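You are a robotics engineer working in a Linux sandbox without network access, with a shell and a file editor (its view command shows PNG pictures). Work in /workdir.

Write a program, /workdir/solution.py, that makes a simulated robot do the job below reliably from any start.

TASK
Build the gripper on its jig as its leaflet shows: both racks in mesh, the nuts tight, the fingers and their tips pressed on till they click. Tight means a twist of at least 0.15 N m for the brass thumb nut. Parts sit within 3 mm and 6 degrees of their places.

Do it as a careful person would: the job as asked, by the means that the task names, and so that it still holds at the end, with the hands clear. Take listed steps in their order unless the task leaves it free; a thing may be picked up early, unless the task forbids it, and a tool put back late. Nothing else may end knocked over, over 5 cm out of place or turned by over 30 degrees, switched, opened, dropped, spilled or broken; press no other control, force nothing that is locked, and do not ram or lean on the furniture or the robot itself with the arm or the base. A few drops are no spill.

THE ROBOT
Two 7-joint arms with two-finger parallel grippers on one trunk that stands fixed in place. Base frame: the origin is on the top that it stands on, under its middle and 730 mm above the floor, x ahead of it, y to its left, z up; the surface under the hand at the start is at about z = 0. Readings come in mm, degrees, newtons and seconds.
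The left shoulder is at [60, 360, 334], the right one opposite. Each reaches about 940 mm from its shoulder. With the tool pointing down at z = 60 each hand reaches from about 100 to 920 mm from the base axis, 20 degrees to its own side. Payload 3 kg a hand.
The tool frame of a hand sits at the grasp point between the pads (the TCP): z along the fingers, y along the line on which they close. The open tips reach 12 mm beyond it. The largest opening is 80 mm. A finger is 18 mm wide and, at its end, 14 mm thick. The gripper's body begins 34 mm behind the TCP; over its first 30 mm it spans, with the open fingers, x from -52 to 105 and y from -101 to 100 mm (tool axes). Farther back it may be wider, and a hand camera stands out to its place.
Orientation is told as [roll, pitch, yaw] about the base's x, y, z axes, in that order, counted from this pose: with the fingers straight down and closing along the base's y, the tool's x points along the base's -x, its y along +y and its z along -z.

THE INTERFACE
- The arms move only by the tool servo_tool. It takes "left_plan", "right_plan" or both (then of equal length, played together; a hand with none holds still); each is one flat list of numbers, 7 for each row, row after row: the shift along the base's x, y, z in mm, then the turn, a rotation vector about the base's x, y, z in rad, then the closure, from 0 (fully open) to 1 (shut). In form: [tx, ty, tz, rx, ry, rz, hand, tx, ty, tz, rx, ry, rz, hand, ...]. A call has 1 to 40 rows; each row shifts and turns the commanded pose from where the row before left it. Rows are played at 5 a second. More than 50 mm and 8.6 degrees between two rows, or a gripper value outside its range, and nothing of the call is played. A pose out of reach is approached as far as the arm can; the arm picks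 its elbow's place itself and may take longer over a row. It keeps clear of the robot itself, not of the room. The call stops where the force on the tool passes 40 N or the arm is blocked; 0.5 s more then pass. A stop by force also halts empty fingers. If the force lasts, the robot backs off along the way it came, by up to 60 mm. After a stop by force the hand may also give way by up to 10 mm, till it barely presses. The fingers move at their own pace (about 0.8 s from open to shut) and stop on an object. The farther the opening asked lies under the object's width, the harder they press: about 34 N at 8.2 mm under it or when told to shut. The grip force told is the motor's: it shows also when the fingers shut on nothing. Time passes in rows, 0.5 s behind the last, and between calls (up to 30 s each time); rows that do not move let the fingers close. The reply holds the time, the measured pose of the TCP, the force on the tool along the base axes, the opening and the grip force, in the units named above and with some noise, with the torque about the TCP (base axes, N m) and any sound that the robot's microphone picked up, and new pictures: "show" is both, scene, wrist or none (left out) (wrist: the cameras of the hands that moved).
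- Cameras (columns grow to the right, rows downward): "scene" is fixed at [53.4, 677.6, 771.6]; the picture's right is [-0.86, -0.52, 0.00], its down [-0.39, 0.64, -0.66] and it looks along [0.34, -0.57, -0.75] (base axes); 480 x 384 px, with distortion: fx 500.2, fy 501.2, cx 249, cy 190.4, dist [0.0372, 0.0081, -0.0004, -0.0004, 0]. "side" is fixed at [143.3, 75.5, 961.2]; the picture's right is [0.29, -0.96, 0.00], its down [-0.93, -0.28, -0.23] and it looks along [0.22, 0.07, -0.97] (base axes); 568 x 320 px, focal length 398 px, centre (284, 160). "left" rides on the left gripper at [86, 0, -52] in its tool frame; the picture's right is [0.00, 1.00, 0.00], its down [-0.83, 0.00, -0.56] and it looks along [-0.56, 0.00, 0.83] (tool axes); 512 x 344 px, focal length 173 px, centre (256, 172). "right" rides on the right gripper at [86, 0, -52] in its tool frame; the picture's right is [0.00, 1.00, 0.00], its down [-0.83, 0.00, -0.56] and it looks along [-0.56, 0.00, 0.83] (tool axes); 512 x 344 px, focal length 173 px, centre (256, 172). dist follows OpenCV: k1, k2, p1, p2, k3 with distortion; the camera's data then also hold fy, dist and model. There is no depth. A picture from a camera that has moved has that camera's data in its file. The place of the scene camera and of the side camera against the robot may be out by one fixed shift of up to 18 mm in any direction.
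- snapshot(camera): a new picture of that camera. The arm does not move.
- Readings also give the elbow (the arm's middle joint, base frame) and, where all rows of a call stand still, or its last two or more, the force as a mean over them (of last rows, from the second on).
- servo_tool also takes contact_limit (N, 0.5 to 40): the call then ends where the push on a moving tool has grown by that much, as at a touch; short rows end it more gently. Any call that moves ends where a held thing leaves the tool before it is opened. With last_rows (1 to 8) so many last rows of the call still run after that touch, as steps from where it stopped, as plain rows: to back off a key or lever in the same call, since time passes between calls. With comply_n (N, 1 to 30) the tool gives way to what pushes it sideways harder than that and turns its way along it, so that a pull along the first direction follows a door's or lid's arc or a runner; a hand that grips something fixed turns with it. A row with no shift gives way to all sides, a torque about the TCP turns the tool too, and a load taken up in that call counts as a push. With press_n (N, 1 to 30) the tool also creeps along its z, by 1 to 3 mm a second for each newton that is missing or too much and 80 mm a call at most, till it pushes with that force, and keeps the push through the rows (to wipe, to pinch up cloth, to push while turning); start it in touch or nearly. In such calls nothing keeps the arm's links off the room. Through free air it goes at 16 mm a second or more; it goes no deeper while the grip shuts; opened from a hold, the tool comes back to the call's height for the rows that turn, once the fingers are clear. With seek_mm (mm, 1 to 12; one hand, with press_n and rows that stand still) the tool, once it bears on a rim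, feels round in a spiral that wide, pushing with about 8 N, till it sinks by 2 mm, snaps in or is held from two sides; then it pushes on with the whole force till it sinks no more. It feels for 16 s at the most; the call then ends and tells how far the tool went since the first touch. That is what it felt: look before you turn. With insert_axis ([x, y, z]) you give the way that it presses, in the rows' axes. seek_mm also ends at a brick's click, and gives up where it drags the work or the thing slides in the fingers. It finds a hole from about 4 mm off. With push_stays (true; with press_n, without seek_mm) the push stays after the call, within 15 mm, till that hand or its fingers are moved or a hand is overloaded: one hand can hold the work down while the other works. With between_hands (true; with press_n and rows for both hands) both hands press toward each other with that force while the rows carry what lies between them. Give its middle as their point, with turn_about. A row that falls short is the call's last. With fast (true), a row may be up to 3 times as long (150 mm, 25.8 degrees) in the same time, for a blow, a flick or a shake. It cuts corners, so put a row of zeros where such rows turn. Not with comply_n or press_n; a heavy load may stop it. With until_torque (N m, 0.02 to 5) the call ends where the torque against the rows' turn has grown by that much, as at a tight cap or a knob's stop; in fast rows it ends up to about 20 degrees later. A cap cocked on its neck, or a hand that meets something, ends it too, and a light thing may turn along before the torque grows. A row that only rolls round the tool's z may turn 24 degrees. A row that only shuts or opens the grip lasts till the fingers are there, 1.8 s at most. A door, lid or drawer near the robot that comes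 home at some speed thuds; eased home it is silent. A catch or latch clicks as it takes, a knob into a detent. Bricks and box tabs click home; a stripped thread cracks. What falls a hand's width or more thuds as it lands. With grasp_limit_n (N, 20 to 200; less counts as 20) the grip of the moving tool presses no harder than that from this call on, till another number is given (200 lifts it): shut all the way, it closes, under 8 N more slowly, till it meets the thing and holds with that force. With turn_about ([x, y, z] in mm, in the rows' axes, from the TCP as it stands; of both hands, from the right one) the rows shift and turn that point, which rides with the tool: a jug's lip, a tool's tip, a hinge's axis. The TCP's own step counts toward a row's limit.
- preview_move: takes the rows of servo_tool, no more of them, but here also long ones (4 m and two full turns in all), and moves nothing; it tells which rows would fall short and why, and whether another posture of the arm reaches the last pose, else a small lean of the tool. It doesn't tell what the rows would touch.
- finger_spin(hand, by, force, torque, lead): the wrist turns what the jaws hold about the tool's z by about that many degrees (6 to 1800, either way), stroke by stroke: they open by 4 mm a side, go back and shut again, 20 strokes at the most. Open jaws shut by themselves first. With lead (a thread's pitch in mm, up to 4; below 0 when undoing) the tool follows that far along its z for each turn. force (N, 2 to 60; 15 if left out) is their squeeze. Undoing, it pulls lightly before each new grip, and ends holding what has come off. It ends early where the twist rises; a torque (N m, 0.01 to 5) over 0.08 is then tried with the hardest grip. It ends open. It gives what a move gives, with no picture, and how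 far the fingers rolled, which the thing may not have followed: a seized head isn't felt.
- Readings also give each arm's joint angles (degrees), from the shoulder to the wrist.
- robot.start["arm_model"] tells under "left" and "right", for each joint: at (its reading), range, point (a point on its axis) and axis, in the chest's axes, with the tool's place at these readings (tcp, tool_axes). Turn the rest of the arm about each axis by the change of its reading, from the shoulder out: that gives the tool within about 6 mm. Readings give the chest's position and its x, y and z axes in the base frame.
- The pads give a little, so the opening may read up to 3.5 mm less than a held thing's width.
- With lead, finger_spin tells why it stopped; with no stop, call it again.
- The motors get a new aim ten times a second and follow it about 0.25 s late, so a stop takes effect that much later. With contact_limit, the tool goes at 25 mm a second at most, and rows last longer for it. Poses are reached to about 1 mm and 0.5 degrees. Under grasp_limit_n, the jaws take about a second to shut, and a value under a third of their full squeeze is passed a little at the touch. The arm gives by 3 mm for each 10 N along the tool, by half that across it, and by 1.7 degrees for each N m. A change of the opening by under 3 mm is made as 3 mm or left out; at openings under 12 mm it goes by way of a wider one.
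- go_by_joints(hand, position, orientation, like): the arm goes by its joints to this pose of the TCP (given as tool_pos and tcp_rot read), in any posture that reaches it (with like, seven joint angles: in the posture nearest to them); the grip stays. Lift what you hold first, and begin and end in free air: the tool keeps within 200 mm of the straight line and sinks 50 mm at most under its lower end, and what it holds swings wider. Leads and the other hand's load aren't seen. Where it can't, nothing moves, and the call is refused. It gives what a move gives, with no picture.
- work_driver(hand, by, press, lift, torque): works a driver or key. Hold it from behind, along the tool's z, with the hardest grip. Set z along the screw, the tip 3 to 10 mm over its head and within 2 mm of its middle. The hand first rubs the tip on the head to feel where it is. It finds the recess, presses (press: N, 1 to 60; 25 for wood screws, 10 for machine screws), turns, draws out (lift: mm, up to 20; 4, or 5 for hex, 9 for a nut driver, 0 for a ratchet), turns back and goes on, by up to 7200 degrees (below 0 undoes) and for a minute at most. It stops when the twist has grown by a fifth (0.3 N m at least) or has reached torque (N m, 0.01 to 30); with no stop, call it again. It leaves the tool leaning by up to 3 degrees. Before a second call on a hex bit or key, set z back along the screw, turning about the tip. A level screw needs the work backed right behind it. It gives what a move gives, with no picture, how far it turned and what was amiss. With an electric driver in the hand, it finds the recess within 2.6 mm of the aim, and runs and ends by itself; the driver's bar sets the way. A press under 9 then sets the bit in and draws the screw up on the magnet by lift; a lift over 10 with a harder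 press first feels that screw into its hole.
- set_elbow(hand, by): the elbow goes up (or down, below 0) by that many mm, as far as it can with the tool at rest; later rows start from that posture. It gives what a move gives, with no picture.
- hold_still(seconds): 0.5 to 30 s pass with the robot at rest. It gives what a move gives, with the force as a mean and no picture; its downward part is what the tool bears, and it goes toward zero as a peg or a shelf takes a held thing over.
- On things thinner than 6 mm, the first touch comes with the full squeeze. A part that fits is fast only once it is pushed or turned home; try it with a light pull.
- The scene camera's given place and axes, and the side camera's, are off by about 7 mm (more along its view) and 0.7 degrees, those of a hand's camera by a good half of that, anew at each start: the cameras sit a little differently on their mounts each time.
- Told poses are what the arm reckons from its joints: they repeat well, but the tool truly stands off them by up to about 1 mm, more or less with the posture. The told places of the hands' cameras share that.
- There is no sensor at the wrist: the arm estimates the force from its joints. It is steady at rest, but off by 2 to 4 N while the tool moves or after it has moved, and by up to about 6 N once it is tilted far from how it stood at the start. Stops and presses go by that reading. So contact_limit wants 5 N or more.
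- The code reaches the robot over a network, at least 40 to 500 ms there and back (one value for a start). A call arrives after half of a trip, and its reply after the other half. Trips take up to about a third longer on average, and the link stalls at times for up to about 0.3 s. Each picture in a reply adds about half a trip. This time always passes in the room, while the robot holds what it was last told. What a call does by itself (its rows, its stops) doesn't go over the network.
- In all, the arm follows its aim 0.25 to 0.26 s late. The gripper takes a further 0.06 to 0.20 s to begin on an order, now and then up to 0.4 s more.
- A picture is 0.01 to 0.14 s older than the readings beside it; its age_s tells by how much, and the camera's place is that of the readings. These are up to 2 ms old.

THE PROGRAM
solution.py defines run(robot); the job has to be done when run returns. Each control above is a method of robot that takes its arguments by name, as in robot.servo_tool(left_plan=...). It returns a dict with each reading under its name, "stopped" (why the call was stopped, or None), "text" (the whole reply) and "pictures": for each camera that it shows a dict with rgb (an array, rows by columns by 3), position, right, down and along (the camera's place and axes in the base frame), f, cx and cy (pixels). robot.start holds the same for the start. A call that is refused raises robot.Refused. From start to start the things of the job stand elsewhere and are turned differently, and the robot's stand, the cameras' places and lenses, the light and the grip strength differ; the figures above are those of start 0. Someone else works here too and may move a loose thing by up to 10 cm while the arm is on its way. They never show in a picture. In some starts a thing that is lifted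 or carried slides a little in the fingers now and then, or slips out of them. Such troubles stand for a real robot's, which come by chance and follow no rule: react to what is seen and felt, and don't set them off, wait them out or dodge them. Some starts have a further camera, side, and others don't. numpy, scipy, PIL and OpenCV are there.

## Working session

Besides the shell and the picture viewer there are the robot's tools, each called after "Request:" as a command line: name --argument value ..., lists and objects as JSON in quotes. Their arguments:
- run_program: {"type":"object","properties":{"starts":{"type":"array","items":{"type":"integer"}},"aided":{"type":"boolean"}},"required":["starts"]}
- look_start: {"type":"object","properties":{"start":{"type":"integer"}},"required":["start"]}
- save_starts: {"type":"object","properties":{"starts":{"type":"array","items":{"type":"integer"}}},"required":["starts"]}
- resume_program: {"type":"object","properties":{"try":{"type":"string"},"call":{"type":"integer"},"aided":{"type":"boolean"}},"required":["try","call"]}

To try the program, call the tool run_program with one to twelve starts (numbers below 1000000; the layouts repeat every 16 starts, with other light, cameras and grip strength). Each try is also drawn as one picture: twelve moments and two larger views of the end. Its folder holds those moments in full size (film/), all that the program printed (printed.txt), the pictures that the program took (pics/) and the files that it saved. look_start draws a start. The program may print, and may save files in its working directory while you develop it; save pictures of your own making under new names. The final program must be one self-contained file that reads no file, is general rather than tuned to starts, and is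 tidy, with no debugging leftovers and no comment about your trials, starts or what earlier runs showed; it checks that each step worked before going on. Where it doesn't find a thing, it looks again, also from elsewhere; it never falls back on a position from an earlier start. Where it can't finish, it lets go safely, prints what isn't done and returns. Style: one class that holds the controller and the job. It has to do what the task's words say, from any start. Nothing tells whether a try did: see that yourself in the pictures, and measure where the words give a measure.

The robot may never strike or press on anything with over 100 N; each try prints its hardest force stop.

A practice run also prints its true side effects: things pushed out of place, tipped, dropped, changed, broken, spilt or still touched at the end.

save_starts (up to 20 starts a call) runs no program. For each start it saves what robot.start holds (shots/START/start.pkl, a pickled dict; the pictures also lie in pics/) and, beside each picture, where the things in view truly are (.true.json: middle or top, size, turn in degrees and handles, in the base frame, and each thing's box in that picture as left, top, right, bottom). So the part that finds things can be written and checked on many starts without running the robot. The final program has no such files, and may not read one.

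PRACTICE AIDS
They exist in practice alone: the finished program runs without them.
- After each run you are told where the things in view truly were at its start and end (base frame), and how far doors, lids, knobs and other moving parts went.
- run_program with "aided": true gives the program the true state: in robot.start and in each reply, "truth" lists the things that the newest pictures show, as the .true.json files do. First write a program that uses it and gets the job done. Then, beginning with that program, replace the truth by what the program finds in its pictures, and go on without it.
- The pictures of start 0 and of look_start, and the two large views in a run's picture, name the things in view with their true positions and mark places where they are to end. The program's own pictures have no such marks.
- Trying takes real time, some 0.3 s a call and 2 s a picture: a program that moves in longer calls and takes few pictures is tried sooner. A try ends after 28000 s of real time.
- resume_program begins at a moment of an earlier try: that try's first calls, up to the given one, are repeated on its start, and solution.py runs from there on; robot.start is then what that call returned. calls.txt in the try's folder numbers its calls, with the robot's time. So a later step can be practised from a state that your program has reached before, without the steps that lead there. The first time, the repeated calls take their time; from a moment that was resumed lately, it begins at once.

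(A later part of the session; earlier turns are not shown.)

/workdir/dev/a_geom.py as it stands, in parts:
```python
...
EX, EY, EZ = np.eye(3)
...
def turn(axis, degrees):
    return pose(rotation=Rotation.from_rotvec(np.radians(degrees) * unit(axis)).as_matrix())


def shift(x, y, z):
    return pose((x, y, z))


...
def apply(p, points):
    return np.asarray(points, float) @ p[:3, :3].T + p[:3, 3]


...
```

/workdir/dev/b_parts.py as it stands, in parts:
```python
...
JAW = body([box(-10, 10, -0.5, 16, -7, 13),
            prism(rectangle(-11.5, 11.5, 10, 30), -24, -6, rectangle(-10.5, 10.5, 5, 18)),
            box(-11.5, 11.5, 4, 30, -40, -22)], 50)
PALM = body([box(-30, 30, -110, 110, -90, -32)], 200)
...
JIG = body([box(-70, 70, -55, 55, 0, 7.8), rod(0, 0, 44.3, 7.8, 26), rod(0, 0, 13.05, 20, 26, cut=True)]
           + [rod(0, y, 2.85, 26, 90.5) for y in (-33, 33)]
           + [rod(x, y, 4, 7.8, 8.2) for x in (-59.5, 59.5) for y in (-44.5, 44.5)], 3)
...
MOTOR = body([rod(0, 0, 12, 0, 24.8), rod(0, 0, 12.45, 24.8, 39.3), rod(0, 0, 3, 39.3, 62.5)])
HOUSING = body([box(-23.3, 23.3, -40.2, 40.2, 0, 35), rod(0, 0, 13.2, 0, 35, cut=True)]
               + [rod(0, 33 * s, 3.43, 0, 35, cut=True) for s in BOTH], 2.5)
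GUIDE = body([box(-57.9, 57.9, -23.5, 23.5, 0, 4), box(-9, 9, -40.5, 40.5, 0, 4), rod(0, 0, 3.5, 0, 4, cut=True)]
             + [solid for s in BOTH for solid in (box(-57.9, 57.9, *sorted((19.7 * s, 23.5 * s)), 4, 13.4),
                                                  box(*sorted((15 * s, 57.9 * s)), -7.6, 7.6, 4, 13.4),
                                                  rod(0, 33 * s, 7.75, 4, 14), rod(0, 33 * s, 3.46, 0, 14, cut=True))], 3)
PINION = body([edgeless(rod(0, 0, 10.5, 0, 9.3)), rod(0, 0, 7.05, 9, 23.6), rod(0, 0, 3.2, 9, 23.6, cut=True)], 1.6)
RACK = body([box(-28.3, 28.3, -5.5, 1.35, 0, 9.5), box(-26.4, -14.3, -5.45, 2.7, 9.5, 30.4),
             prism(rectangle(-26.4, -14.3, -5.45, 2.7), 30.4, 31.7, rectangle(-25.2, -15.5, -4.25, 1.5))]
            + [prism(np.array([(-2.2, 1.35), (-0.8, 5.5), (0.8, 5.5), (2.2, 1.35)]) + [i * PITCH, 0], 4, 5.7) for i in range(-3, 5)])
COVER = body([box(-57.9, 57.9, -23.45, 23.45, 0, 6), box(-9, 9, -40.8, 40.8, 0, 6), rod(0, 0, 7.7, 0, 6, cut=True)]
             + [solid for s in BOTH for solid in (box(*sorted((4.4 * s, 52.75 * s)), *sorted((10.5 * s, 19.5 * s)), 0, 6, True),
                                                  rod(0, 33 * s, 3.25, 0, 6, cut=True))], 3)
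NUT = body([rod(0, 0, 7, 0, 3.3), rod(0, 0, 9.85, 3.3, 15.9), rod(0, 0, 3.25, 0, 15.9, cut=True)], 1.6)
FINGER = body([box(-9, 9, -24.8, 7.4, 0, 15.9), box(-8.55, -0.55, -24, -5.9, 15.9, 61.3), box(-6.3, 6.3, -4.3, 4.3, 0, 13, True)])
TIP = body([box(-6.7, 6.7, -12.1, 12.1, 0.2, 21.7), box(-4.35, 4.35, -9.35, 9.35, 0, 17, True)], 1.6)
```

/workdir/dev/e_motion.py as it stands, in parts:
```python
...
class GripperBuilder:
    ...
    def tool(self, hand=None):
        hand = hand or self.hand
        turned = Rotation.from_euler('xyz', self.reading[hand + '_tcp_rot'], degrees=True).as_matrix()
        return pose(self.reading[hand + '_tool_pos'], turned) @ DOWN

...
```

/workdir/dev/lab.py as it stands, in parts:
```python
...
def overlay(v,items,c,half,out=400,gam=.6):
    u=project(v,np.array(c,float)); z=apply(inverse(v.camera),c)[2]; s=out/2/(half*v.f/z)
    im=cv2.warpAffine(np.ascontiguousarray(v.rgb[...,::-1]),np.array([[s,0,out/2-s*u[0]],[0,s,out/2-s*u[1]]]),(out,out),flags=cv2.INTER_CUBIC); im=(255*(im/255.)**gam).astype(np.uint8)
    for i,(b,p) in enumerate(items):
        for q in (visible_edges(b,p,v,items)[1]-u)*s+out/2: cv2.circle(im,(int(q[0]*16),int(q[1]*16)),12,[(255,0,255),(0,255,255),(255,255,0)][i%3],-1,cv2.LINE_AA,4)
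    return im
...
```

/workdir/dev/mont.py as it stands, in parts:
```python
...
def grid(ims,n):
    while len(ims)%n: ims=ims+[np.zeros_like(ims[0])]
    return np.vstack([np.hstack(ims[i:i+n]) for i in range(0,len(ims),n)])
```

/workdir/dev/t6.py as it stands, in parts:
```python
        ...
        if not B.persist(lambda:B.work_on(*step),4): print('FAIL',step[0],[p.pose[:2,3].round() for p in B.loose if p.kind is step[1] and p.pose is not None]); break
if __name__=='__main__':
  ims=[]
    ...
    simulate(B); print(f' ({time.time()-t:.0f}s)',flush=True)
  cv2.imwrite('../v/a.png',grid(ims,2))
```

Request:
run_program --starts '[32,34,36,37]' --aided true

```text
start 32: the program ran to its end; ended at 2308 s after 932 calls; force stops 2, the hardest at 53 N; side effects: none; picture: runs/015_start32/film.png
truly, at the start (base frame, mm): gear motor middle [509.0, 129.0, 32.0], turned 24.0 degrees; motor housing middle [273.0, 350.0, 18.0], turned -82.0 degrees; rack guide middle [162.0, 117.0, 7.0], turned -133.0 degrees; brass pinion middle [270.0, 248.0, 12.0], turned -47.0 degrees; slotted cover middle [482.0, 5.0, 15.0], turned -90.0 degrees; toothed rack middle [516.0, 220.0, 16.0], turned -78.0 degrees; toothed rack middle [373.0, 314.0, 16.0], turned -1.0 degrees; brass thumb nut middle [362.0, -5.0, 8.0], turned 179.0 degrees; gripper finger middle [297.0, 68.0, 6.0], turned 14.0 degrees; rubber fingertip middle [370.0, -58.0, 8.0], turned -63.0 degrees; brass thumb nut middle [314.0, -14.0, 8.0], turned 165.0 degrees; gripper finger middle [399.0, 55.0, 6.0], turned -86.0 degrees; rubber fingertip middle [300.0, 161.0, 8.0], turned -19.0 degrees; gripper leaflet middle [646.0, 175.0, 133.0], turned -90.0 degrees; idler wheel middle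 [487.0, -230.0, 6.0], turned -90.0 degrees; motor bridge middle [367.0, -215.0, 5.0], turned -90.0 degrees
truly, at the end (base frame, mm): 
Trying again: the finger lies otherwise than thought.
Trying again: the tip lies otherwise than thought.
Trying again: the tip doesn't sit in its place.
Trying again: the tip doesn't sit in its place.
Trying again: the tip doesn't sit in its place.
Trying again: the arm was stopped on its way.
Trying again: no tip was found.
Trying again: no tip was found.
Trying again: no tip was found.
Trying again: no tip was found.
Trying again: no tip was found.
Trying again: no tip was found.
Trying again: no tip was found.
Not done: first tip, second tip.

start 34: the program ran to its end; ended at 1062 s after 614 calls; force stops 5, the hardest at 55 N; side effects: none; picture: runs/015_start34/film.png
truly, at the start (base frame, mm): gear motor middle [258.0, 208.0, 32.0], turned 55.0 degrees; motor housing middle [499.0, 365.0, 18.0], turned -75.0 degrees; rack guide middle [369.0, 242.0, 7.0], turned 59.0 degrees; brass pinion middle [505.0, 211.0, 12.0], turned -128.0 degrees; slotted cover middle [482.0, -95.0, 15.0], turned -90.0 degrees; toothed rack middle [230.0, 28.0, 16.0], turned 166.0 degrees; toothed rack middle [380.0, -231.0, 16.0], turned -114.0 degrees; brass thumb nut middle [503.0, 90.0, 8.0], turned -33.0 degrees; gripper finger middle [165.0, -53.0, 6.0], turned -96.0 degrees; rubber fingertip middle [291.0, 69.0, 8.0], turned -120.0 degrees; brass thumb nut middle [213.0, 183.0, 8.0], turned -170.0 degrees; gripper finger middle [313.0, -109.0, 6.0], turned 163.0 degrees; rubber fingertip middle [158.0, 20.0, 8.0], turned 129.0 degrees; idler wheel middle [487.0, -330.0, 6.0], turned -90.0 degrees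; gripper leaflet middle [644.0, 87.0, 133.0], turned -91.0 degrees; can motor middle [507.0, -410.0, 20.0], turned -90.0 degrees
truly, at the end (base frame, mm): gear motor middle [397.0, 76.0, 52.0], turned 140.0 degrees; motor housing middle [396.0, 76.0, 44.0], turned -90.0 degrees; rack guide middle [397.0, 76.0, 68.0], turned -90.0 degrees; brass pinion middle [397.0, 76.0, 77.0], turned -162.0 degrees; slotted cover middle [263.0, -12.0, 3.0], turned -89.0 degrees; toothed rack middle [411.0, 106.0, 81.0], turned 90.0 degrees; toothed rack middle [410.0, 57.0, 96.0], turned 89.0 degrees; brass thumb nut middle [503.0, 90.0, 8.0], turned -33.0 degrees; gripper finger middle [165.0, -53.0, 6.0], turned -96.0 degrees; rubber fingertip middle [215.0, -126.0, 8.0], turned -150.0 degrees; brass thumb nut middle [163.0, 108.0, 8.0], turned -172.0 degrees; gripper finger middle [313.0, -109.0, 6.0], turned 163.0 degrees; rubber fingertip middle [158.0, 20.0, 8.0], turned 129.0 degrees; turntable base middle [407.0, -595.0, 48.0], turned -90.0 degrees; drive roller middle [257.0, -535.0, 7.0], turned -90.0 degrees; speed knob middle [252.0, -480.0, 8.0], turned -90.0 degrees
Trying again: the housing slipped out of the fingers.
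Trying again: a nut is not where it was.
Trying again: the rack doesn't sit in its place.
Trying again: the arm was stopped on its way.
Trying again: the arm was stopped on its way.
Trying again: the arm was stopped on its way.
Trying again: the arm was stopped on its way.
Trying again: the arm was stopped on its way.
Trying again: the rack doesn't sit in its place.
Trying again: no way to take a rack.
Trying again: no way to take a rack.
Trying again: no way to take a rack.
Not done: first rack, second rack, cover, first nut, second nut, first finger, second finger, first tip, second tip.

start 36: the program ran to its end; ended at 1315 s after 803 calls; force stops 0; side effects: none; picture: runs/015_start36/film.png
truly, at the start (base frame, mm): gear motor middle [386.0, 220.0, 32.0], turned 108.0 degrees; motor housing middle [237.0, 236.0, 18.0], turned -170.0 degrees; rack guide middle [109.0, 181.0, 7.0], turned -76.0 degrees; brass pinion middle [309.0, 244.0, 12.0], turned 149.0 degrees; slotted cover middle [432.0, -95.0, 15.0], turned -90.0 degrees; toothed rack middle [331.0, 337.0, 16.0], turned 176.0 degrees; toothed rack middle [442.0, 178.0, 16.0], turned 70.0 degrees; brass thumb nut middle [206.0, -162.0, 8.0], turned 157.0 degrees; gripper finger middle [226.0, 133.0, 6.0], turned -145.0 degrees; rubber fingertip middle [352.0, -182.0, 8.0], turned -32.0 degrees; brass thumb nut middle [434.0, -182.0, 8.0], turned 24.0 degrees; gripper finger middle [181.0, 11.0, 6.0], turned -139.0 degrees; rubber fingertip middle [217.0, -53.0, 8.0], turned 142.0 degrees; gripper leaflet middle [596.0, 75.0, 133.0], turned -90.0 degrees
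truly, at the end (base frame, mm): 
truly, parts that move: top grey drawer unit drawer slides from 0 (shut) to 455 (open) mm: 0 at the start, 0 to 0 on the way, 0 at the end
Trying again: the housing slipped out of the fingers.
Trying again: a guide is not where it was.
Trying again: a rack is not where it was.
Trying again: the nut doesn't sit in its place.
Trying again: a nut is not where it was.
Trying again: a nut is not where it was.
Trying again: a nut is not where it was.
Trying again: a nut is not where it was.
Trying again: the nut slipped out of the fingers.
Trying again: the nut doesn't sit in its place.
Not done: first nut, second nut, first finger, second finger, first tip, second tip.

start 37: the program ran to its end; ended at 1480 s after 727 calls; force stops 0; side effects: none; picture: runs/015_start37/film.png
truly, at the start (base frame, mm): gear motor middle [361.0, 255.0, 32.0], turned 136.0 degrees; motor housing middle [502.0, 408.0, 18.0], turned 63.0 degrees; rack guide middle [221.0, 247.0, 7.0], turned 162.0 degrees; brass pinion middle [95.0, 48.0, 12.0], turned -18.0 degrees; slotted cover middle [482.0, -45.0, 15.0], turned -90.0 degrees; toothed rack middle [484.0, 164.0, 16.0], turned 33.0 degrees; toothed rack middle [90.0, -22.0, 16.0], turned -174.0 degrees; brass thumb nut middle [225.0, -8.0, 8.0], turned 53.0 degrees; gripper finger middle [309.0, -189.0, 6.0], turned -15.0 degrees; rubber fingertip middle [205.0, 49.0, 8.0], turned -129.0 degrees; brass thumb nut middle [397.0, 358.0, 8.0], turned -144.0 degrees; gripper finger middle [394.0, -119.0, 6.0], turned -91.0 degrees; rubber fingertip middle [301.0, 86.0, 8.0], turned 153.0 degrees; gripper leaflet middle [646.0, 125.0, 133.0], turned -90.0 degrees; idler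 wheel middle [487.0, -280.0, 6.0], turned -90.0 degrees; motor bridge middle [367.0, -265.0, 5.0], turned -90.0 degrees
truly, at the end (base frame, mm): gear motor middle [397.0, 125.0, 52.0], turned -134.0 degrees; motor housing middle [396.0, 124.0, 44.0], turned 90.0 degrees; rack guide middle [398.0, 125.0, 68.0], turned 91.0 degrees; brass pinion middle [396.0, 125.0, 77.0], turned -86.0 degrees; slotted cover middle [396.0, 125.0, 78.0], turned -89.0 degrees; toothed rack middle [411.0, 111.0, 81.0], turned 91.0 degrees; toothed rack middle [383.0, 141.0, 81.0], turned -89.0 degrees; brass thumb nut middle [364.0, 125.0, 89.0], turned 53.0 degrees; gripper finger middle [309.0, -189.0, 6.0], turned -15.0 degrees; rubber fingertip middle [205.0, 49.0, 8.0], turned -129.0 degrees; brass thumb nut middle [418.0, 122.0, 89.0], turned -72.0 degrees; gripper finger middle [394.0, -119.0, 6.0], turned -91.0 degrees; rubber fingertip middle [301.0, 86.0, 8.0], turned 153.0 degrees; turntable base middle [407.0, -545.0, 48.0], turned -90.0 degrees; black knurled nut middle [257.0, -540.0, 8.0], turned -90.0 degrees; drive roller middle [257.0, -485.0, 7.0], turned -90.0 degrees
Trying again: the nut doesn't sit in its place.
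Trying again: no nut was found.
Trying again: no nut was found.
Trying again: no nut was found.
Trying again: no nut was found.
Trying again: no nut was found.
Trying again: no nut was found.
Trying again: no nut was found.
Trying again: no nut was found.
Trying again: no nut was found.
Trying again: no nut was found.
Trying again: no nut was found.
Not done: second nut, first finger, second finger, first tip, second tip.
```

```bash
cd /workdir; cat runs/015_start34/log.txt | cut -c1-230 | head -120
```

```text
calibrate left [ 1.7  1.3 -9.  -0.  -0.   0.3] jig [397.5  75.8  -0.8   0.    0.1  -0.1]
survey missing [] #45
    shade 1.0464551
    shade 0.36058652
  study tip v16 est-true [0.  1.  0.7] yaw 43.1/-120.0 tilt 90.0/90
  refit tip v18 [ 0.8  0.   0.2 -0.   0.   0.5] 0.83 est-true [0.7 1.1 0.9] yaw 37.9/-120.0 tilt 90.0/90
  take True 0 lean 15.0 w 23.5 spot [array([ 210., -134.])] #69
  set_down [ 216. -125.   51.] #75
calibrate right [6.2 0.1 2.  0.3 0.1 0.2] jig [396.6  75.4  -0.7  -0.1   0.   -0. ]
  refit motor v26 [-0.1 -1.   0.1 -0.  -0.  -0. ] 0.8 est-true [-0.4 -0.2 -0.3] yaw 3.0/55.0 tilt 0.0/0
  take True 1 lean 0.0 w 23.9 spot [] #111
  assembly [ 0.2 -0.2  0.3 -0.1 -0.1  0. ] 0.88
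  held v29 [-0.2 -0.5 -0.1  0.2 -0.6 -0. ] 0.66 est-true [-0.3  0.4 -0.3] yaw 179.9/142.0 tilt 0.7/1
  assembly [ 0.2 -0.1  0.4  0.   0.1 -0.1] 0.87
    sink (3, 1.2) False at [-0.4  0.1  2.9 -0.2 -0.1  0. ]
    sink (3, 2.5) False at [-0.3  0.1  2.9 -0.2 -0.1  0. ]
    sink (-3, 1.2) True at [-0.6  0.2  0.6 -0.2 -0.1  0. ]
  confirm v30 [ 0.8 -0.   0.   0.2 -0.1 -0. ] 0.73 est-true [-0.8  0.3 -0.9] yaw 179.8/142.0 tilt 0.3/0
DONE motor #129 t=244.5 cpu=44
  refit housing v32 [ 0.6 -0.   0.8  0.  -0.   0.6] 0.82 est-true [0.5 1.1 0. ] yaw 104.7/-75.0 tilt 0.0/0
  take True 0 lean 0.0 w 47.5 spot [] #147
   #149 z 89.4 F [-1.4, -0.4, -1.4] w 9.2 | stopped in row 5: the held thing left the tool
PRINT Trying again: the housing slipped out of the fingers. v32 agreed 0.82
find_again missing [] v36 #162
  refit housing v38 [ 0.3  0.5  0.5  0.  -0.   0.3] 0.84 est-true [0.5 1.6 0.1] yaw 110.6/-69.0 tilt 0.0/0
  take True 0 lean 0.0 w 47.5 spot [] #177
  assembly [ 0.5 -0.1  0.4 -0.  -0.1 -0.1] 0.87
  held v41 [-0.3 -0.9  0.5  0.3  0.3 -0.2] 0.83 est-true [ 0.4  0.2 -0. ] yaw 89.9/-90.0 tilt 0.7/0
  assembly [ 0.3 -0.1  0.4 -0.1 -0.1 -0. ] 0.87
    sink (61.5, 1.2) False at [ 0.4 -0.  61.6  0.3 -0.3 -0.1]
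    sink (3, 2.5) False at [ 0.3  0.6  4.3  0.2 -0.3 -0.1]
    sink (-3, 1.2) True at [ 0.8 -0.2  1.1  0.2 -0.3 -0. ]
  confirm v42 [ 0.5  0.3  0.5  0.2 -0.4  0.2] 0.84 est-true [ 0.4  1.3 -0.2] yaw 90.1/-90.0 tilt 0.7/0
DONE housing #195 t=361.2 cpu=48
  refit guide v44 [ 0.6  0.1  0.6 -0.  -0.   0. ] 0.85 est-true [-0.1  1.2  0.6] yaw 58.7/59.0 tilt 0.1/0
  take True 0 lean 22.0 w 46.5 spot [] #211
  assembly [-0.4  0.6  0.1  0.1  0.1 -0.2] 0.74
  held v47 [ 1.   0.6  0.4 -0.4  0.2  0.4] 0.84 est-true [0.1 0.6 0. ] yaw 89.3/-91.0 tilt 0.2/0
  assembly [-0.2  0.3  0.  -0.1 -0.1 -0. ] 0.72
    sink (26.5, 1.2) False at [-0.3  0.4 26.6 -0.3  0.4  0.3]
    sink (3, 2.5) False at [-0.3  0.1  2.8 -0.4  0.4 -0. ]
    sink (-3, 1.2) True at [-0.5  0.1  1.  -0.2 -0.   0. ]
  confirm v48 [-0.   0.4  0.7  0.  -0.  -0.3] 0.82 est-true [1.2 0.1 0.2] yaw 89.7/-90.0 tilt 0.4/0
DONE guide #229 t=415.2 cpu=49
  refit pinion v49 [ 1.2  0.9  0.2  0.  -0.   0. ] 0.86 est-true [1.5 1.  0.3] yaw 30.0/-128.0 tilt 0.0/0
  study pinion v49 est-true [1.5 1.  0.3] yaw 15.4/-128.0 tilt 0.0/0
  refit pinion v51 [-0.8 -0.6 -0.  -0.  -0.  -0. ] 0.8 est-true [0.7 0.3 0.3] yaw 15.4/-128.0 tilt 0.0/0
  take True 0 lean 0.0 w 13.2 spot [] #244
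  assembly [-0.2 -0.3  0.7 -0.1 -0.3  0.1] seat [ 0.1  0.   0.  -0.   0.   0. ] 0.74
  held v54 [-0.2 -0.9 -0.2  0.1  0.5  0. ] 0.85 est-true [0.1 1.4 0.7] yaw 144.4/36.0 tilt 0.5/0
  assembly [ 0.  -0.2  0.7 -0.2 -0.4  0.1] seat [ 0.  -0.2 -0.   0.   0.   0. ] 0.78
    sink (14.5, 1.2) False at [-0.6  0.4 14.8 -0.2 -0.2 -0.2]
    sink (3, 2.5) False at [ 0.1  0.   2.8 -0.2 -0.2 -0.2]
    sink (-3, 1.2) True at [-0.1  0.1  0.5 -0.2 -0.2 -0.2]
  confirm v55 [-0.7  0.3  0.3 -0.2  0.1 -0. ] 0.87 est-true [-0.2  1.1  0.2] yaw 143.9/36.0 tilt 0.4/0
DONE pinion #262 t=466.1 cpu=52
PRINT Trying again: a nut is not where it was. v56 agreed 0.0
find_again missing [] v59 #275
  refit rack v61 [ 0.5  0.4  0.6 -0.   0.  -0.4] 0.79 est-true [-0.6  0.5  1. ] yaw 165.9/166.0 tilt 0.0/0
  take True 0 lean 7.0 w 8.0 spot [] #290
  assembly [ 0.1  0.4  0.6  0.5 -0.   0.1] seat [-0.  -0.  -0.  -0.1 -0.  -0. ] 0.8
  held v64 [ 0.5  0.4  0.2 -0.1  0.1  0.2] 0.6 est-true [ 0.3  0.3 -2.6] yaw 89.4/90.0 tilt 1.0/10
  assembly [ 0.1  0.3  0.6  0.4 -0.1  0.1] seat [-0.  -0.1  0.  -0.   0.  -0. ] 0.76
    sink (6.5, 1.2) False at [ 1.   0.5  2.2 -0.2  0.7 -0.3]
    sink (3, 2.5) False at [ 1.   0.5  2.4 -0.2  0.7 -0.3]
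    sink (-3, 1.2) True at [ 0.4  0.4  0.2 -0.2  0.7 -0.3]
PRINT Trying again: the rack doesn't sit in its place. v68 agreed 0.42
find_again missing ['rack'] v80 #355
  refit rack v82 [ 1.   0.5  0.  -0.   0.  -0.3] 0.72 est-true [0.3 1.  0.2] yaw -113.9/-114.0 tilt 0.0/0
  take True 0 lean 23.0 w 7.3 spot [] #367
  assembly [ 0.1 -0.1  0.3 -0.  -0.3 -0.1] seat [ 0.  -0.3  0.   0.   0.  -0.1] 0.71
  held v85 [-0.8 -0.3 -0.4 -0.2  0.7  0.1] 0.66 est-true [ 0.8 -0.3 -1.2] yaw 89.6/90.0 tilt 1.6/4
  assembly [ 0.3 -0.1  0.5 -0.2 -0.3 -0.1] seat [-0.1 -0.3 -0.   0.   0.  -0. ] 0.67
   #376 z 123.4 F [-1.3, -0.8, 1.9] w 7.8 | stopped in row 2: the force on the tool passed its limit at 50 N (the readings are from after the stop)
PRINT Trying again: the arm was stopped on its way. v85 agreed 0.67
  set_down [246. -14.  58.] #383
  refit rack v87 [ 0.6  0.4  0.1  0.  -0.   0.5] 0.68 est-true [1.1 0.3 0.1] yaw 0.5/1.0 tilt 0.0/0
  take True 0 lean 8.0 w 8.0 spot [] #398
  assembly [ 0.3  0.5 -0.  -0.4  0.   0.5] seat [ 0.2  0.1  0.1  0.  -0.   0. ] 0.75
  held v90 [ 0.2  0.2 -0.1  0.2  0.3  0.2] 0.56 est-true [ 1.1 -0.  -2.7] yaw 89.4/90.0 tilt 0.4/4
  assembly [0.1 0.8 0.7 0.1 0.  0.4] seat [ 0.4  0.3  0.   0.  -0.   0.4] 0.58
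   #407 z 118.2 F [-1.9, -0.3, 4.0] w 8.0 | stopped in row 2: the force on the tool passed its limit at 50 N (the readings are from after the stop)
PRINT Trying again: the arm was stopped on its way. v90 agreed 0.58
  set_down [250.  -4.  53.] #414
  refit rack v92 [ 1.8 -0.4  0.2  0.  -0.   1.1] 0.75 est-true [1.4 0.8 0.2] yaw -28.9/-29.0 tilt 0.0/0
  take True 0 lean 7.0 w 8.0 spot [] #426
  assembly [ 0.1  0.4  0.6 -0.  -0.1  0.3] seat [ 0.1 -0.   0.   0.  -0.   0. ] 0.76
  held v95 [ 0.5  0.2 -0.3  0.2  0.3  0.2] 0.6 est-true [ 0.9 -0.4 -2.8] yaw 90.4/90.0 tilt 0.5/5
  assembly [ 0.1  0.5  1.  -0.  -0.1  0.4] seat [ 0.   0.   0.   0.  -0.   0.2] 0.64
   #435 z 117.6 F [-2.1, -1.5, 3.0] w 8.0 | stopped in row 2: the force on the tool passed its limit at 51 N (the readings are from after the stop)
PRINT Trying again: the arm was stopped on its way. v95 agreed 0.64
  set_down [248.  -4.  53.] #442
  refit rack v97 [-0.3 -0.1  0.4 -0.   0.  -0.8] 0.72 est-true [-0.4  0.2  0.4] yaw -30.8/-31.0 tilt 0.0/0
  take True 1 lean 0.0 w 8.0 spot [] #460
  assembly [ 0.   0.   0.1 -0.1 -0.1 -0. ] seat [ 0.  -0.   0.  -0.1  0.  -0. ] 0.75
  held v100 [-0.6  0.4 -0.5 -0.2  0.3  0. ] 0.65 est-true [-0.5 -0.4 -0.2] yaw 90.2/90.0 tilt 0.4/3
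  assembly [ 0.   0.1 -0.1  0.1 -0.1  0.1] seat [ 0. -0.  0. -0.  0. -0.] 0.73
   #469 z 117.6 F [-1.7, -0.3, 2.6] w 8.0 | stopped in row 2: the force on the tool passed its limit at 50 N (the readings are from after the stop)
PRINT Trying again: the arm was stopped on its way. v100 agreed 0.73
  set_down [300. 200.  52.] #476
   #480 preview right hand would fall short: row 2 (row 2: the arm would meet the other arm; short by 3.0 mm and 2.0 degrees; 
   #481 preview right hand would fall short: row 2, 3, 4 (row 2: the arm would meet the other arm; short by 165.0 mm and 6.0 d
  refit rack v102 [0.3 1.4 0.6 0.  0.  0.7] 0.66 est-true [-0.9  0.3  0.6] yaw 90.7/91.0 tilt 0.0/0
  take True 1 lean 23.0 w 7.3 spot [] #493
  assembly [ 0.1 -0.4  0.2 -0.4 -0.2 -0.1] seat [ 0.  -0.  -0.   0.  -0.  -0.1] 0.73
  held v105 [ 0.1  0.4  0.2 -0.4  0.1 -0. ] 0.69 est-true [-0.6  0.3 -4.4] yaw 89.8/90.0 tilt 0.3/7
  assembly [-0.1 -0.5  0.4 -0.4 -0.2  0. ] seat [0.  0.  0.  0.  0.  0.1] 0.73
   #502 z 120.8 F [-1.6, 1.0, 3.8] w 7.6 | stopped in row 2: the force on the tool passed its limit at 55 N (the readings are from after the stop)
PRINT Trying again: the arm was stopped on its way. v105 agreed 0.73
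  set_down [251. 134.  57.] #509
  refit rack v107 [ 0.6  3.   0.2  0.  -0.  -0.2] 0.68 est-true [-0.8  0.1  0.2] yaw 89.8/90.0 tilt 0.0/0
  take True 1 lean 0.0 w 7.3 spot [] #523
  assembly [-0.2 -0.1  0.1 -0.5 -0.3 -0.2] seat [ 0.  -0.   0.  -0.   0.  -0.1] 0.76
  held v110 [-0.3  0.5 -0.1 -0.4  0.3  0.1] 0.59 est-true [ -0.9   0.3 -10.1] yaw 89.8/90.0 tilt 0.1/24
  assembly [-0.2 -0.  -0.  -0.4 -0.2 -0.1] seat [ 0.  -0.1  0.  -0.   0.  -0.1] 0.75
    sink (6.5, 1.2) True at [-0.4  0.9 11.6 -0.2  0.5  0. ]
   #537 10 3 z 90.0 F [-1.3, -0.8, 0.8] w 7.4 | the right tool went since the first touch: [0.1, -3.1, -15.7] stopped in row 10: it sank and bears again, or is held from two sides
    push (10,) at [-0.9  0.9 -2.7  0.  -4.1  0.1]
PRINT Trying again: the rack doesn't sit in its place. v114 agreed 0.32
find_again missing ['rack'] v126 #588
```

```bash
cd /workdir/dev; cat > sv2.py <<'E'
# sv2.py RUN n[:half] ...   crops of dumped views round the TCP with the program's overlay
from lab import *
KB={'jig':JIG,'motor':MOTOR,'housing':HOUSING,'guide':GUIDE,'pinion':PINION,'rack':RACK,'cover':COVER,'nut':NUT,'finger':FINGER,'tip':TIP}
def load(run,n):
    p=pickle.load(open(glob.glob(f'/workdir/runs/{run}*/view_{n:03d}.pkl')[0],'rb'))
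    v=SimpleNamespace(told=p['told'],camera=p['camera'],tool=p['tool'],f=p['f'],rgb=p['rgb'],centre=p['centre'],image=cv2.GaussianBlur(np.sqrt(p['rgb'].astype(np.float32)+4),(0,0),.5),
      hiders=[(JAW,p['tool']@turn(EZ,a)@shift(0,p['opening']/2,0)) for a in (0,180)]+[(PALM,p['tool'])],truth=p['truth'],n=n,held=p['held'],things=p['things'],opening=p['opening'])
    return v
if __name__=='__main__':
  ims=[]; plain=os.environ.get('PLAIN')
  for a in sys.argv[2:]:
    n,*h=a.split(':'); v=load(sys.argv[1],int(n)); half=float(h[0]) if h else 60; dz=float(h[1]) if len(h)>1 else 25
    items=[] if plain else ([(KB[v.held[0]],v.tool@v.held[1])] if v.held else [])+[(KB[k],p) for k,p,b in v.things][::-1][:0]
    if half==0: im=cv2.resize(np.ascontiguousarray(v.rgb[...,::-1]),(500,336)); im=cv2.copyMakeBorder(im,82,82,0,0,0)
    else: im=overlay(v,items,apply(v.tool,(0,0,dz)),half,500)
    cv2.putText(im,str(n),(5,20),0,.7,(255,255,255),2); ims.append(im)
  cv2.imwrite('../v/a.png',grid(ims,3))
E
python sv2.py 015_start34 62 63 64 65 85 110
```

```text
(no output)
```

View /workdir/v/a.png

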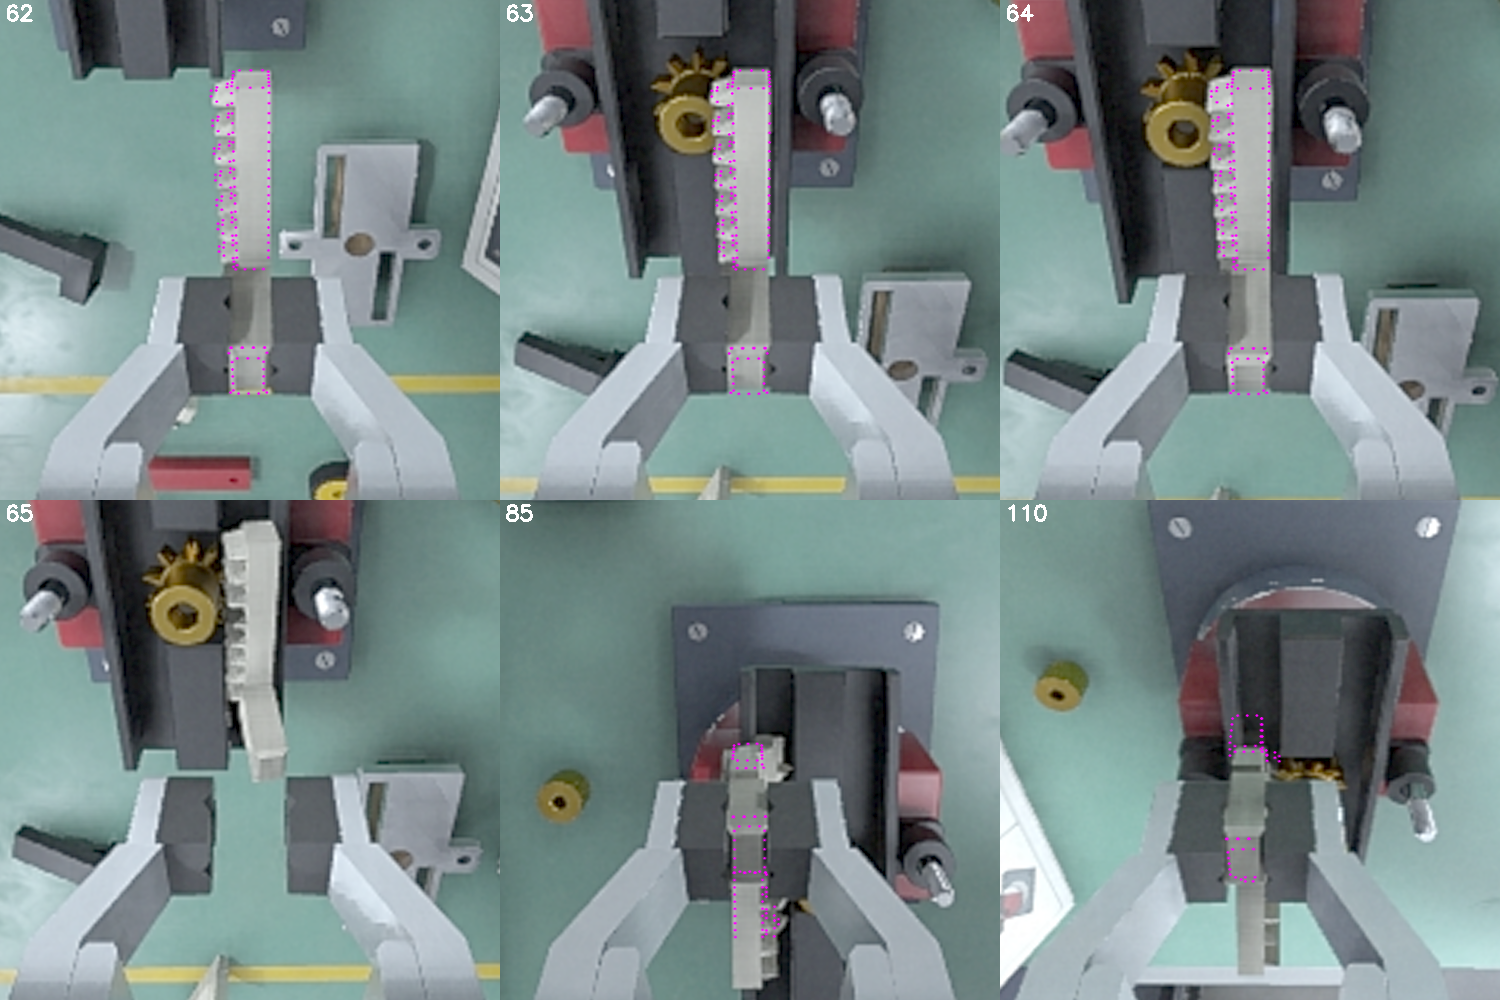

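```bash
cd /workdir; grep -v "assembly\|sink.*False" runs/015_start32/log.txt | cut -c1-200 | sed -n '/DONE cover/,$p' | grep -v "^find_again\|no tip was" | head -130
```

```text
DONE cover #315 t=528.2 cpu=45
  refit nut v66 [ 0.8 -1.   0.4 -0.   0.  -0. ] 0.86 est-true [ 1.   0.1 -0.2] yaw 3.0/179.0 tilt 0.0/0
  take True 1 lean 0.0 w 18.7 spot [] #328
  held v69 [-0.7 -0.2 -0.2  0.  -0.   0.1] 0.69 est-true [1.2 0.3 0.5] yaw -150.8/-19.0 tilt 0.1/1
    sink (3, 1.2) True at [ 0.4  0.1  7.6  0.1 -0.3 -0.2]
   #342 1800 15 0.25 1 z 105.3 F [-1.4, 0.3, 1.1] w 31.0 | fingers rolled: 1000.0 strokes: 7
   #343 1800 15 0.25 1 z 102.6 F [-1.6, -0.2, 0.9] w 31.0 | fingers rolled: 900.0 strokes: 6
   #344 1800 15 0.25 1 z 103.0 F [-0.8, 0.0, -0.9] w 30.1 | fingers rolled: 541.0 strokes: 8
   #345 1800 15 0.25 1 z 106.4 F [-1.4, 0.4, 0.2] w 30.8 | fingers rolled: 890.0 strokes: 6
   #346 1800 15 0.25 1 z 108.7 F [-0.9, 0.2, 0.3] w 30.8 | fingers rolled: 804.0 strokes: 7
   #347 1800 15 0.25 1 z 107.2 F [-0.1, -0.2, -0.3] w 30.6 | fingers rolled: 406.0 strokes: 7 stopped: it turns too hard, or the strokes slip, at about 0.22 N m
  confirm v70 [ 1.2  0.5  0.  -0.  -0.   0. ] 0.76 est-true [ 1.   0.8 -0.8] yaw -150.0/-50.0 tilt 0.6/0
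DONE first nut #350 t=956.5 cpu=48
  refit nut v72 [ 1.  -0.3 -0.2  0.  -0.  -0. ] 0.76 est-true [ 0.9  0.5 -0.7] yaw 9.0/165.0 tilt 0.0/0
  take True 1 lean 0.0 w 18.7 spot [] #365
  held v75 [-0.6 -0.6 -0.3 -0.   0.8 -0.2] 0.8 est-true [ 1.4  0.5 -0.6] yaw -134.8/155.0 tilt 0.8/0
    sink (3, 1.2) True at [-0.4  1.1  6.5  0.4 -0.4  0. ]
   #379 1800 15 0.25 1 z 103.8 F [-1.2, 0.4, -0.2] w 31.0 | fingers rolled: 1020.0 strokes: 7
   #380 1800 15 0.25 1 z 102.0 F [-0.4, 1.1, 0.9] w 31.0 | fingers rolled: 900.0 strokes: 6
   #381 1800 15 0.25 1 z 102.4 F [0.5, 0.7, -0.6] w 31.0 | fingers rolled: 900.0 strokes: 6
   #382 1800 15 0.25 1 z 101.0 F [-1.3, 0.8, 0.3] w 31.0 | fingers rolled: 694.0 strokes: 8
   #383 1800 15 0.25 1 z 101.8 F [-0.9, 0.7, -0.8] w 30.4 | fingers rolled: 920.0 strokes: 6
   #384 1800 15 0.25 1 z 102.3 F [-5.1, -1.5, 1.8] w 77.0 | stopped: the force on the tool passed its limit at 49 N (the readings are from after the stop)
  confirm v76 [ 1.5  0.4 -0.3 -0.   0.4  0. ] 0.8 est-true [ 1.3 -0.4  0.1] yaw -135.2/137.0 tilt 0.4/0
DONE second nut #387 t=1353.4 cpu=49
  refit finger v78 [ 1.1 -0.4 -0.1 -0.   0.  -0.6] 0.76 est-true [ 1.  -0.2 -0.5] yaw -165.9/14.0 tilt 101.9/103
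  take True 1 lean 4.0 w 17.3 spot [array([173., 180.])] #402
  set_down [209. 182.  45.] #408
  refit finger v80 [-0.5 -1.   0.5  0.   0.   0.2] 0.81 est-true [ 0.2 -0.3  0.2] yaw -149.9/30.0 tilt 101.9/103
  take True 1 lean 34.0 w 17.1 spot [array([183., 103.])] #423
  set_down [205.  99.  67.] #429
  refit finger v82 [ 0.4 -0.3 -0.5  0.   0.  -0. ] 0.82 est-true [ 0.4 -0.2 -0.5] yaw 120.0/-60.0 tilt 0.0/0
  take True 1 lean 0.0 w 18.0 spot [] #444
  held v85 [-2.  -0.7  0.2  0.  -2.1  0.1] 0.73 est-true [ 0.6  1.3 -1.5] yaw 88.8/-91.0 tilt 1.7/0
    sink (3, 2.5) True at [ 0.3  0.  10.3  0.2 -0.3  0. ]
   #459 10 3 z 130.3 F [-1.5, -0.1, 1.7] w 18.0 | the right tool went since the first touch: [0.1, 1.8, -10.8] stopped in row 10: it sank and bears again, or is held from two sides
    push (10,) at [ 2.8 -0.1 -0.6  0.6 -0.7  0.2]
   #460 28 z 128.5 F [-1.8, -6.4, 27.5] w 18.0 | heard: snap
    push (28,) at [ 4.5 -2.1 -2.4  0.7 -1.   0.3]
  confirm v86 [-0.2  2.3 -0.6 -1.2  0.1  1.1] 0.87 est-true [ 0.7  1.7 -1.2] yaw 90.3/-90.0 tilt 1.9/0
DONE first finger #463 t=1485.9 cpu=59
  refit finger v88 [ 0.8 -0.   0.9  0.   0.   0. ] 0.73 est-true [0.6 0.1 0.4] yaw 94.2/-86.0 tilt 101.9/103
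PRINT Trying again: the finger lies otherwise than thought. v88 agreed 0.73
  refit finger v90 [ 0.  -0.1  0.   0.   0.  -0.1] 0.8 est-true [0.5 0.1 0.4] yaw 94.1/-86.0 tilt 101.9/103
  take True 1 lean 27.0 w 17.1 spot [array([131., 153.])] #484
   #485 preview right hand would fall short: row 10, 11, 12 (row 10: the arm would meet the robot's body; short by 12.0 mm and
   #486 preview right hand would fall short: row 10, 11, 12 (row 10: the arm would meet the robot's body; short by 12.0 mm and
   #487 preview right hand would fall short: row 10, 11, 12 (row 10: the arm would meet the robot's body; short by 12.0 mm and
   #488 preview right hand would fall short: row 10, 11, 12 (row 10: the arm would meet the robot's body; short by 10.0 mm and
  set_down [267.   1.  73.] #494
  refit finger v92 [ 0.8 -0.1 -0.7  0.  -0.  -0.4] 0.71 est-true [ 1.1 -0.4 -0.7] yaw -60.4/120.0 tilt 0.0/0
  take True 1 lean 7.0 w 18.0 spot [] #509
  held v95 [-0.7 -0.5 -0.5  0.1 -0.   0.1] 0.68 est-true [ 0.4  0.  -0.2] yaw -90.2/90.0 tilt 0.7/1
    sink (-3, 1.2) True at [-0.8  0.7  0.8 -0.  -0.  -0.2]
   #525 28 z 128.3 F [-6.0, -8.5, 28.5] w 18.0 | heard: snap
    push (28,) at [-1.9  0.8 -1.   0.5  0.2 -0.5]
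  confirm v96 [-0.1  0.4  0.4  0.9 -2.8 -0. ] 0.69 est-true [1.3 0.1 0.8] yaw -89.8/90.0 tilt 2.9/4
DONE second finger #528 t=1585.0 cpu=68
    shade 0.2507491
  study tip v98 est-true [0.9 0.1 1.4] yaw 68.6/-19.0 tilt 90.0/90
  refit tip v100 [ 0.4 -0.2  0.6  0.   0.  -0. ] 0.76 est-true [ 1.3 -0.1  2.1] yaw 113.6/-19.0 tilt 90.0/90
PRINT Trying again: the tip lies otherwise than thought. v100 agreed 0.76
  refit tip v102 [ 0.2  0.3  0.1  0.   0.  -0.1] 0.77 est-true [1.4 0.3 2.2] yaw 118.4/-19.0 tilt 90.0/90
  take True 1 lean 45.0 w 23.6 spot [] #553
  held v105 [-0.4 -0.   0.  -0.1 -0.9  0.1] 0.38 est-true [ 0.1 -1.2 -0.7] yaw 89.9/-90.0 tilt 0.5/1
    sink (14, 1.2) True at [-0.4 -0.5 17.7  0.2 -0.1 -0.2]
   #567 10 3 z 161.2 F [-1.4, 2.4, 5.2] w 24.7 | the right tool went since the first touch: [-1.3, -2.5, 0.1]
    push (10,) at [-2.3  0.1 17.4 -0.2 -0.2 -1. ]
   #568 14 4 z 116.6 F [-1.6, 1.6, 2.2] w 24.7 | the right tool went since the first touch: [-4.5, 5.9, -44.7] stopped in row 10: it sank and bears again, or is held from two sides
    push (14,) at [  2.9   4.1 -27.9  -2.2   3.9   0.8]
   #569 28 z 116.3 F [-5.2, -1.6, 29.3] w 24.7 | 
    push (28,) at [  3.7   3.7 -28.1  -2.    3.3   0.8]
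   #570 30 z 116.2 F [-6.0, -0.6, 29.2] w 24.7 | 
    push (30,) at [  3.9   3.6 -28.2  -1.9   3.3   0.9]
   #571 z 116.7 F [-1.9, 0.1, -0.4] w 31.7 | heard: thud
PRINT Trying again: the tip doesn't sit in its place. v109 agreed 0.15
    shade 0.48101318
  study tip v115 est-true [ 0.2 -0.   0.9] yaw 30.0/82.0 tilt 90.0/90
  refit tip v117 [-1.1 -1.1 -0.  -0.  -0.  -0.4] 0.82 est-true [-0.9 -1.2  0.8] yaw 15.0/82.0 tilt 90.0/90
  take True 0 lean 53.0 w 23.6 spot [] #617
  held v120 [-0.5  0.1  0.1 -0.2 -0.2  0.1] 0.84 est-true [ 0.   0.8 -0.7] yaw -89.5/-89.0 tilt 1.4/1
   #633 28 z 107.0 F [-2.5, 3.9, 11.2] w 23.8 | 
    push (28,) at [ -2.6   1.2 -37.5  -0.2  -0.5   0. ]
   #634 30 z 96.3 F [-5.6, 7.7, 27.4] w 23.9 | 
    push (30,) at [ -3.6   1.1 -48.2   0.3  -0.5  -0. ]
PRINT Trying again: the tip doesn't sit in its place. v124 agreed 0.19
    shade 0.9720698
    shade 0.5060424
  study tip v139 est-true [0.3 0.6 0.3] yaw 127.4/-63.0 tilt 90.0/90
  refit tip v141 [ 0.7 -1.2  0.8  0.   0.  -0.5] 0.73 est-true [ 1.1 -0.6  1.1] yaw 126.5/-63.0 tilt 90.0/90
  take True 1 lean 52.0 w 23.8 spot [] #710
  held v144 [-1.6 -0.  -0.4  0.  -0.6 -0. ] 0.68 est-true [ 0.4 -0.4  0.6] yaw -90.0/-90.0 tilt 1.9/2
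   #726 28 z 125.9 F [-3.4, 8.1, 27.3] w 23.8 | 
    push (28,) at [ -3.9   0.3 -16.4   0.8  -0.4   0.2]
   #727 30 z 125.8 F [-4.2, 6.7, 31.1] w 23.8 | 
    push (30,) at [ -3.8   0.3 -16.5   0.9  -0.6   0.1]
   #728 z 126.3 F [-1.4, 0.7, 0.5] w 31.7 | heard: thud
PRINT Trying again: the tip doesn't sit in its place. v148 agreed 0.0
   #752 z 148.9 F [-0.7, 4.3, -0.3] w 79.9 | stopped in row 28: the force on the tool passed its limit at 53 N (the readings are from after the stop)
PRINT Trying again: the arm was stopped on its way. v151 agreed 0.0
PRINT Not done: first tip, second tip. v207 agreed 0.23
```

```bash
cd /workdir/dev; python sv2.py 015_start32 97:30:45 98:30:60 100:40:25 103:40:15 104:40:15 105:40:15 119:50:15 120:50:15 144:50:15
```

```text
(no output)
```

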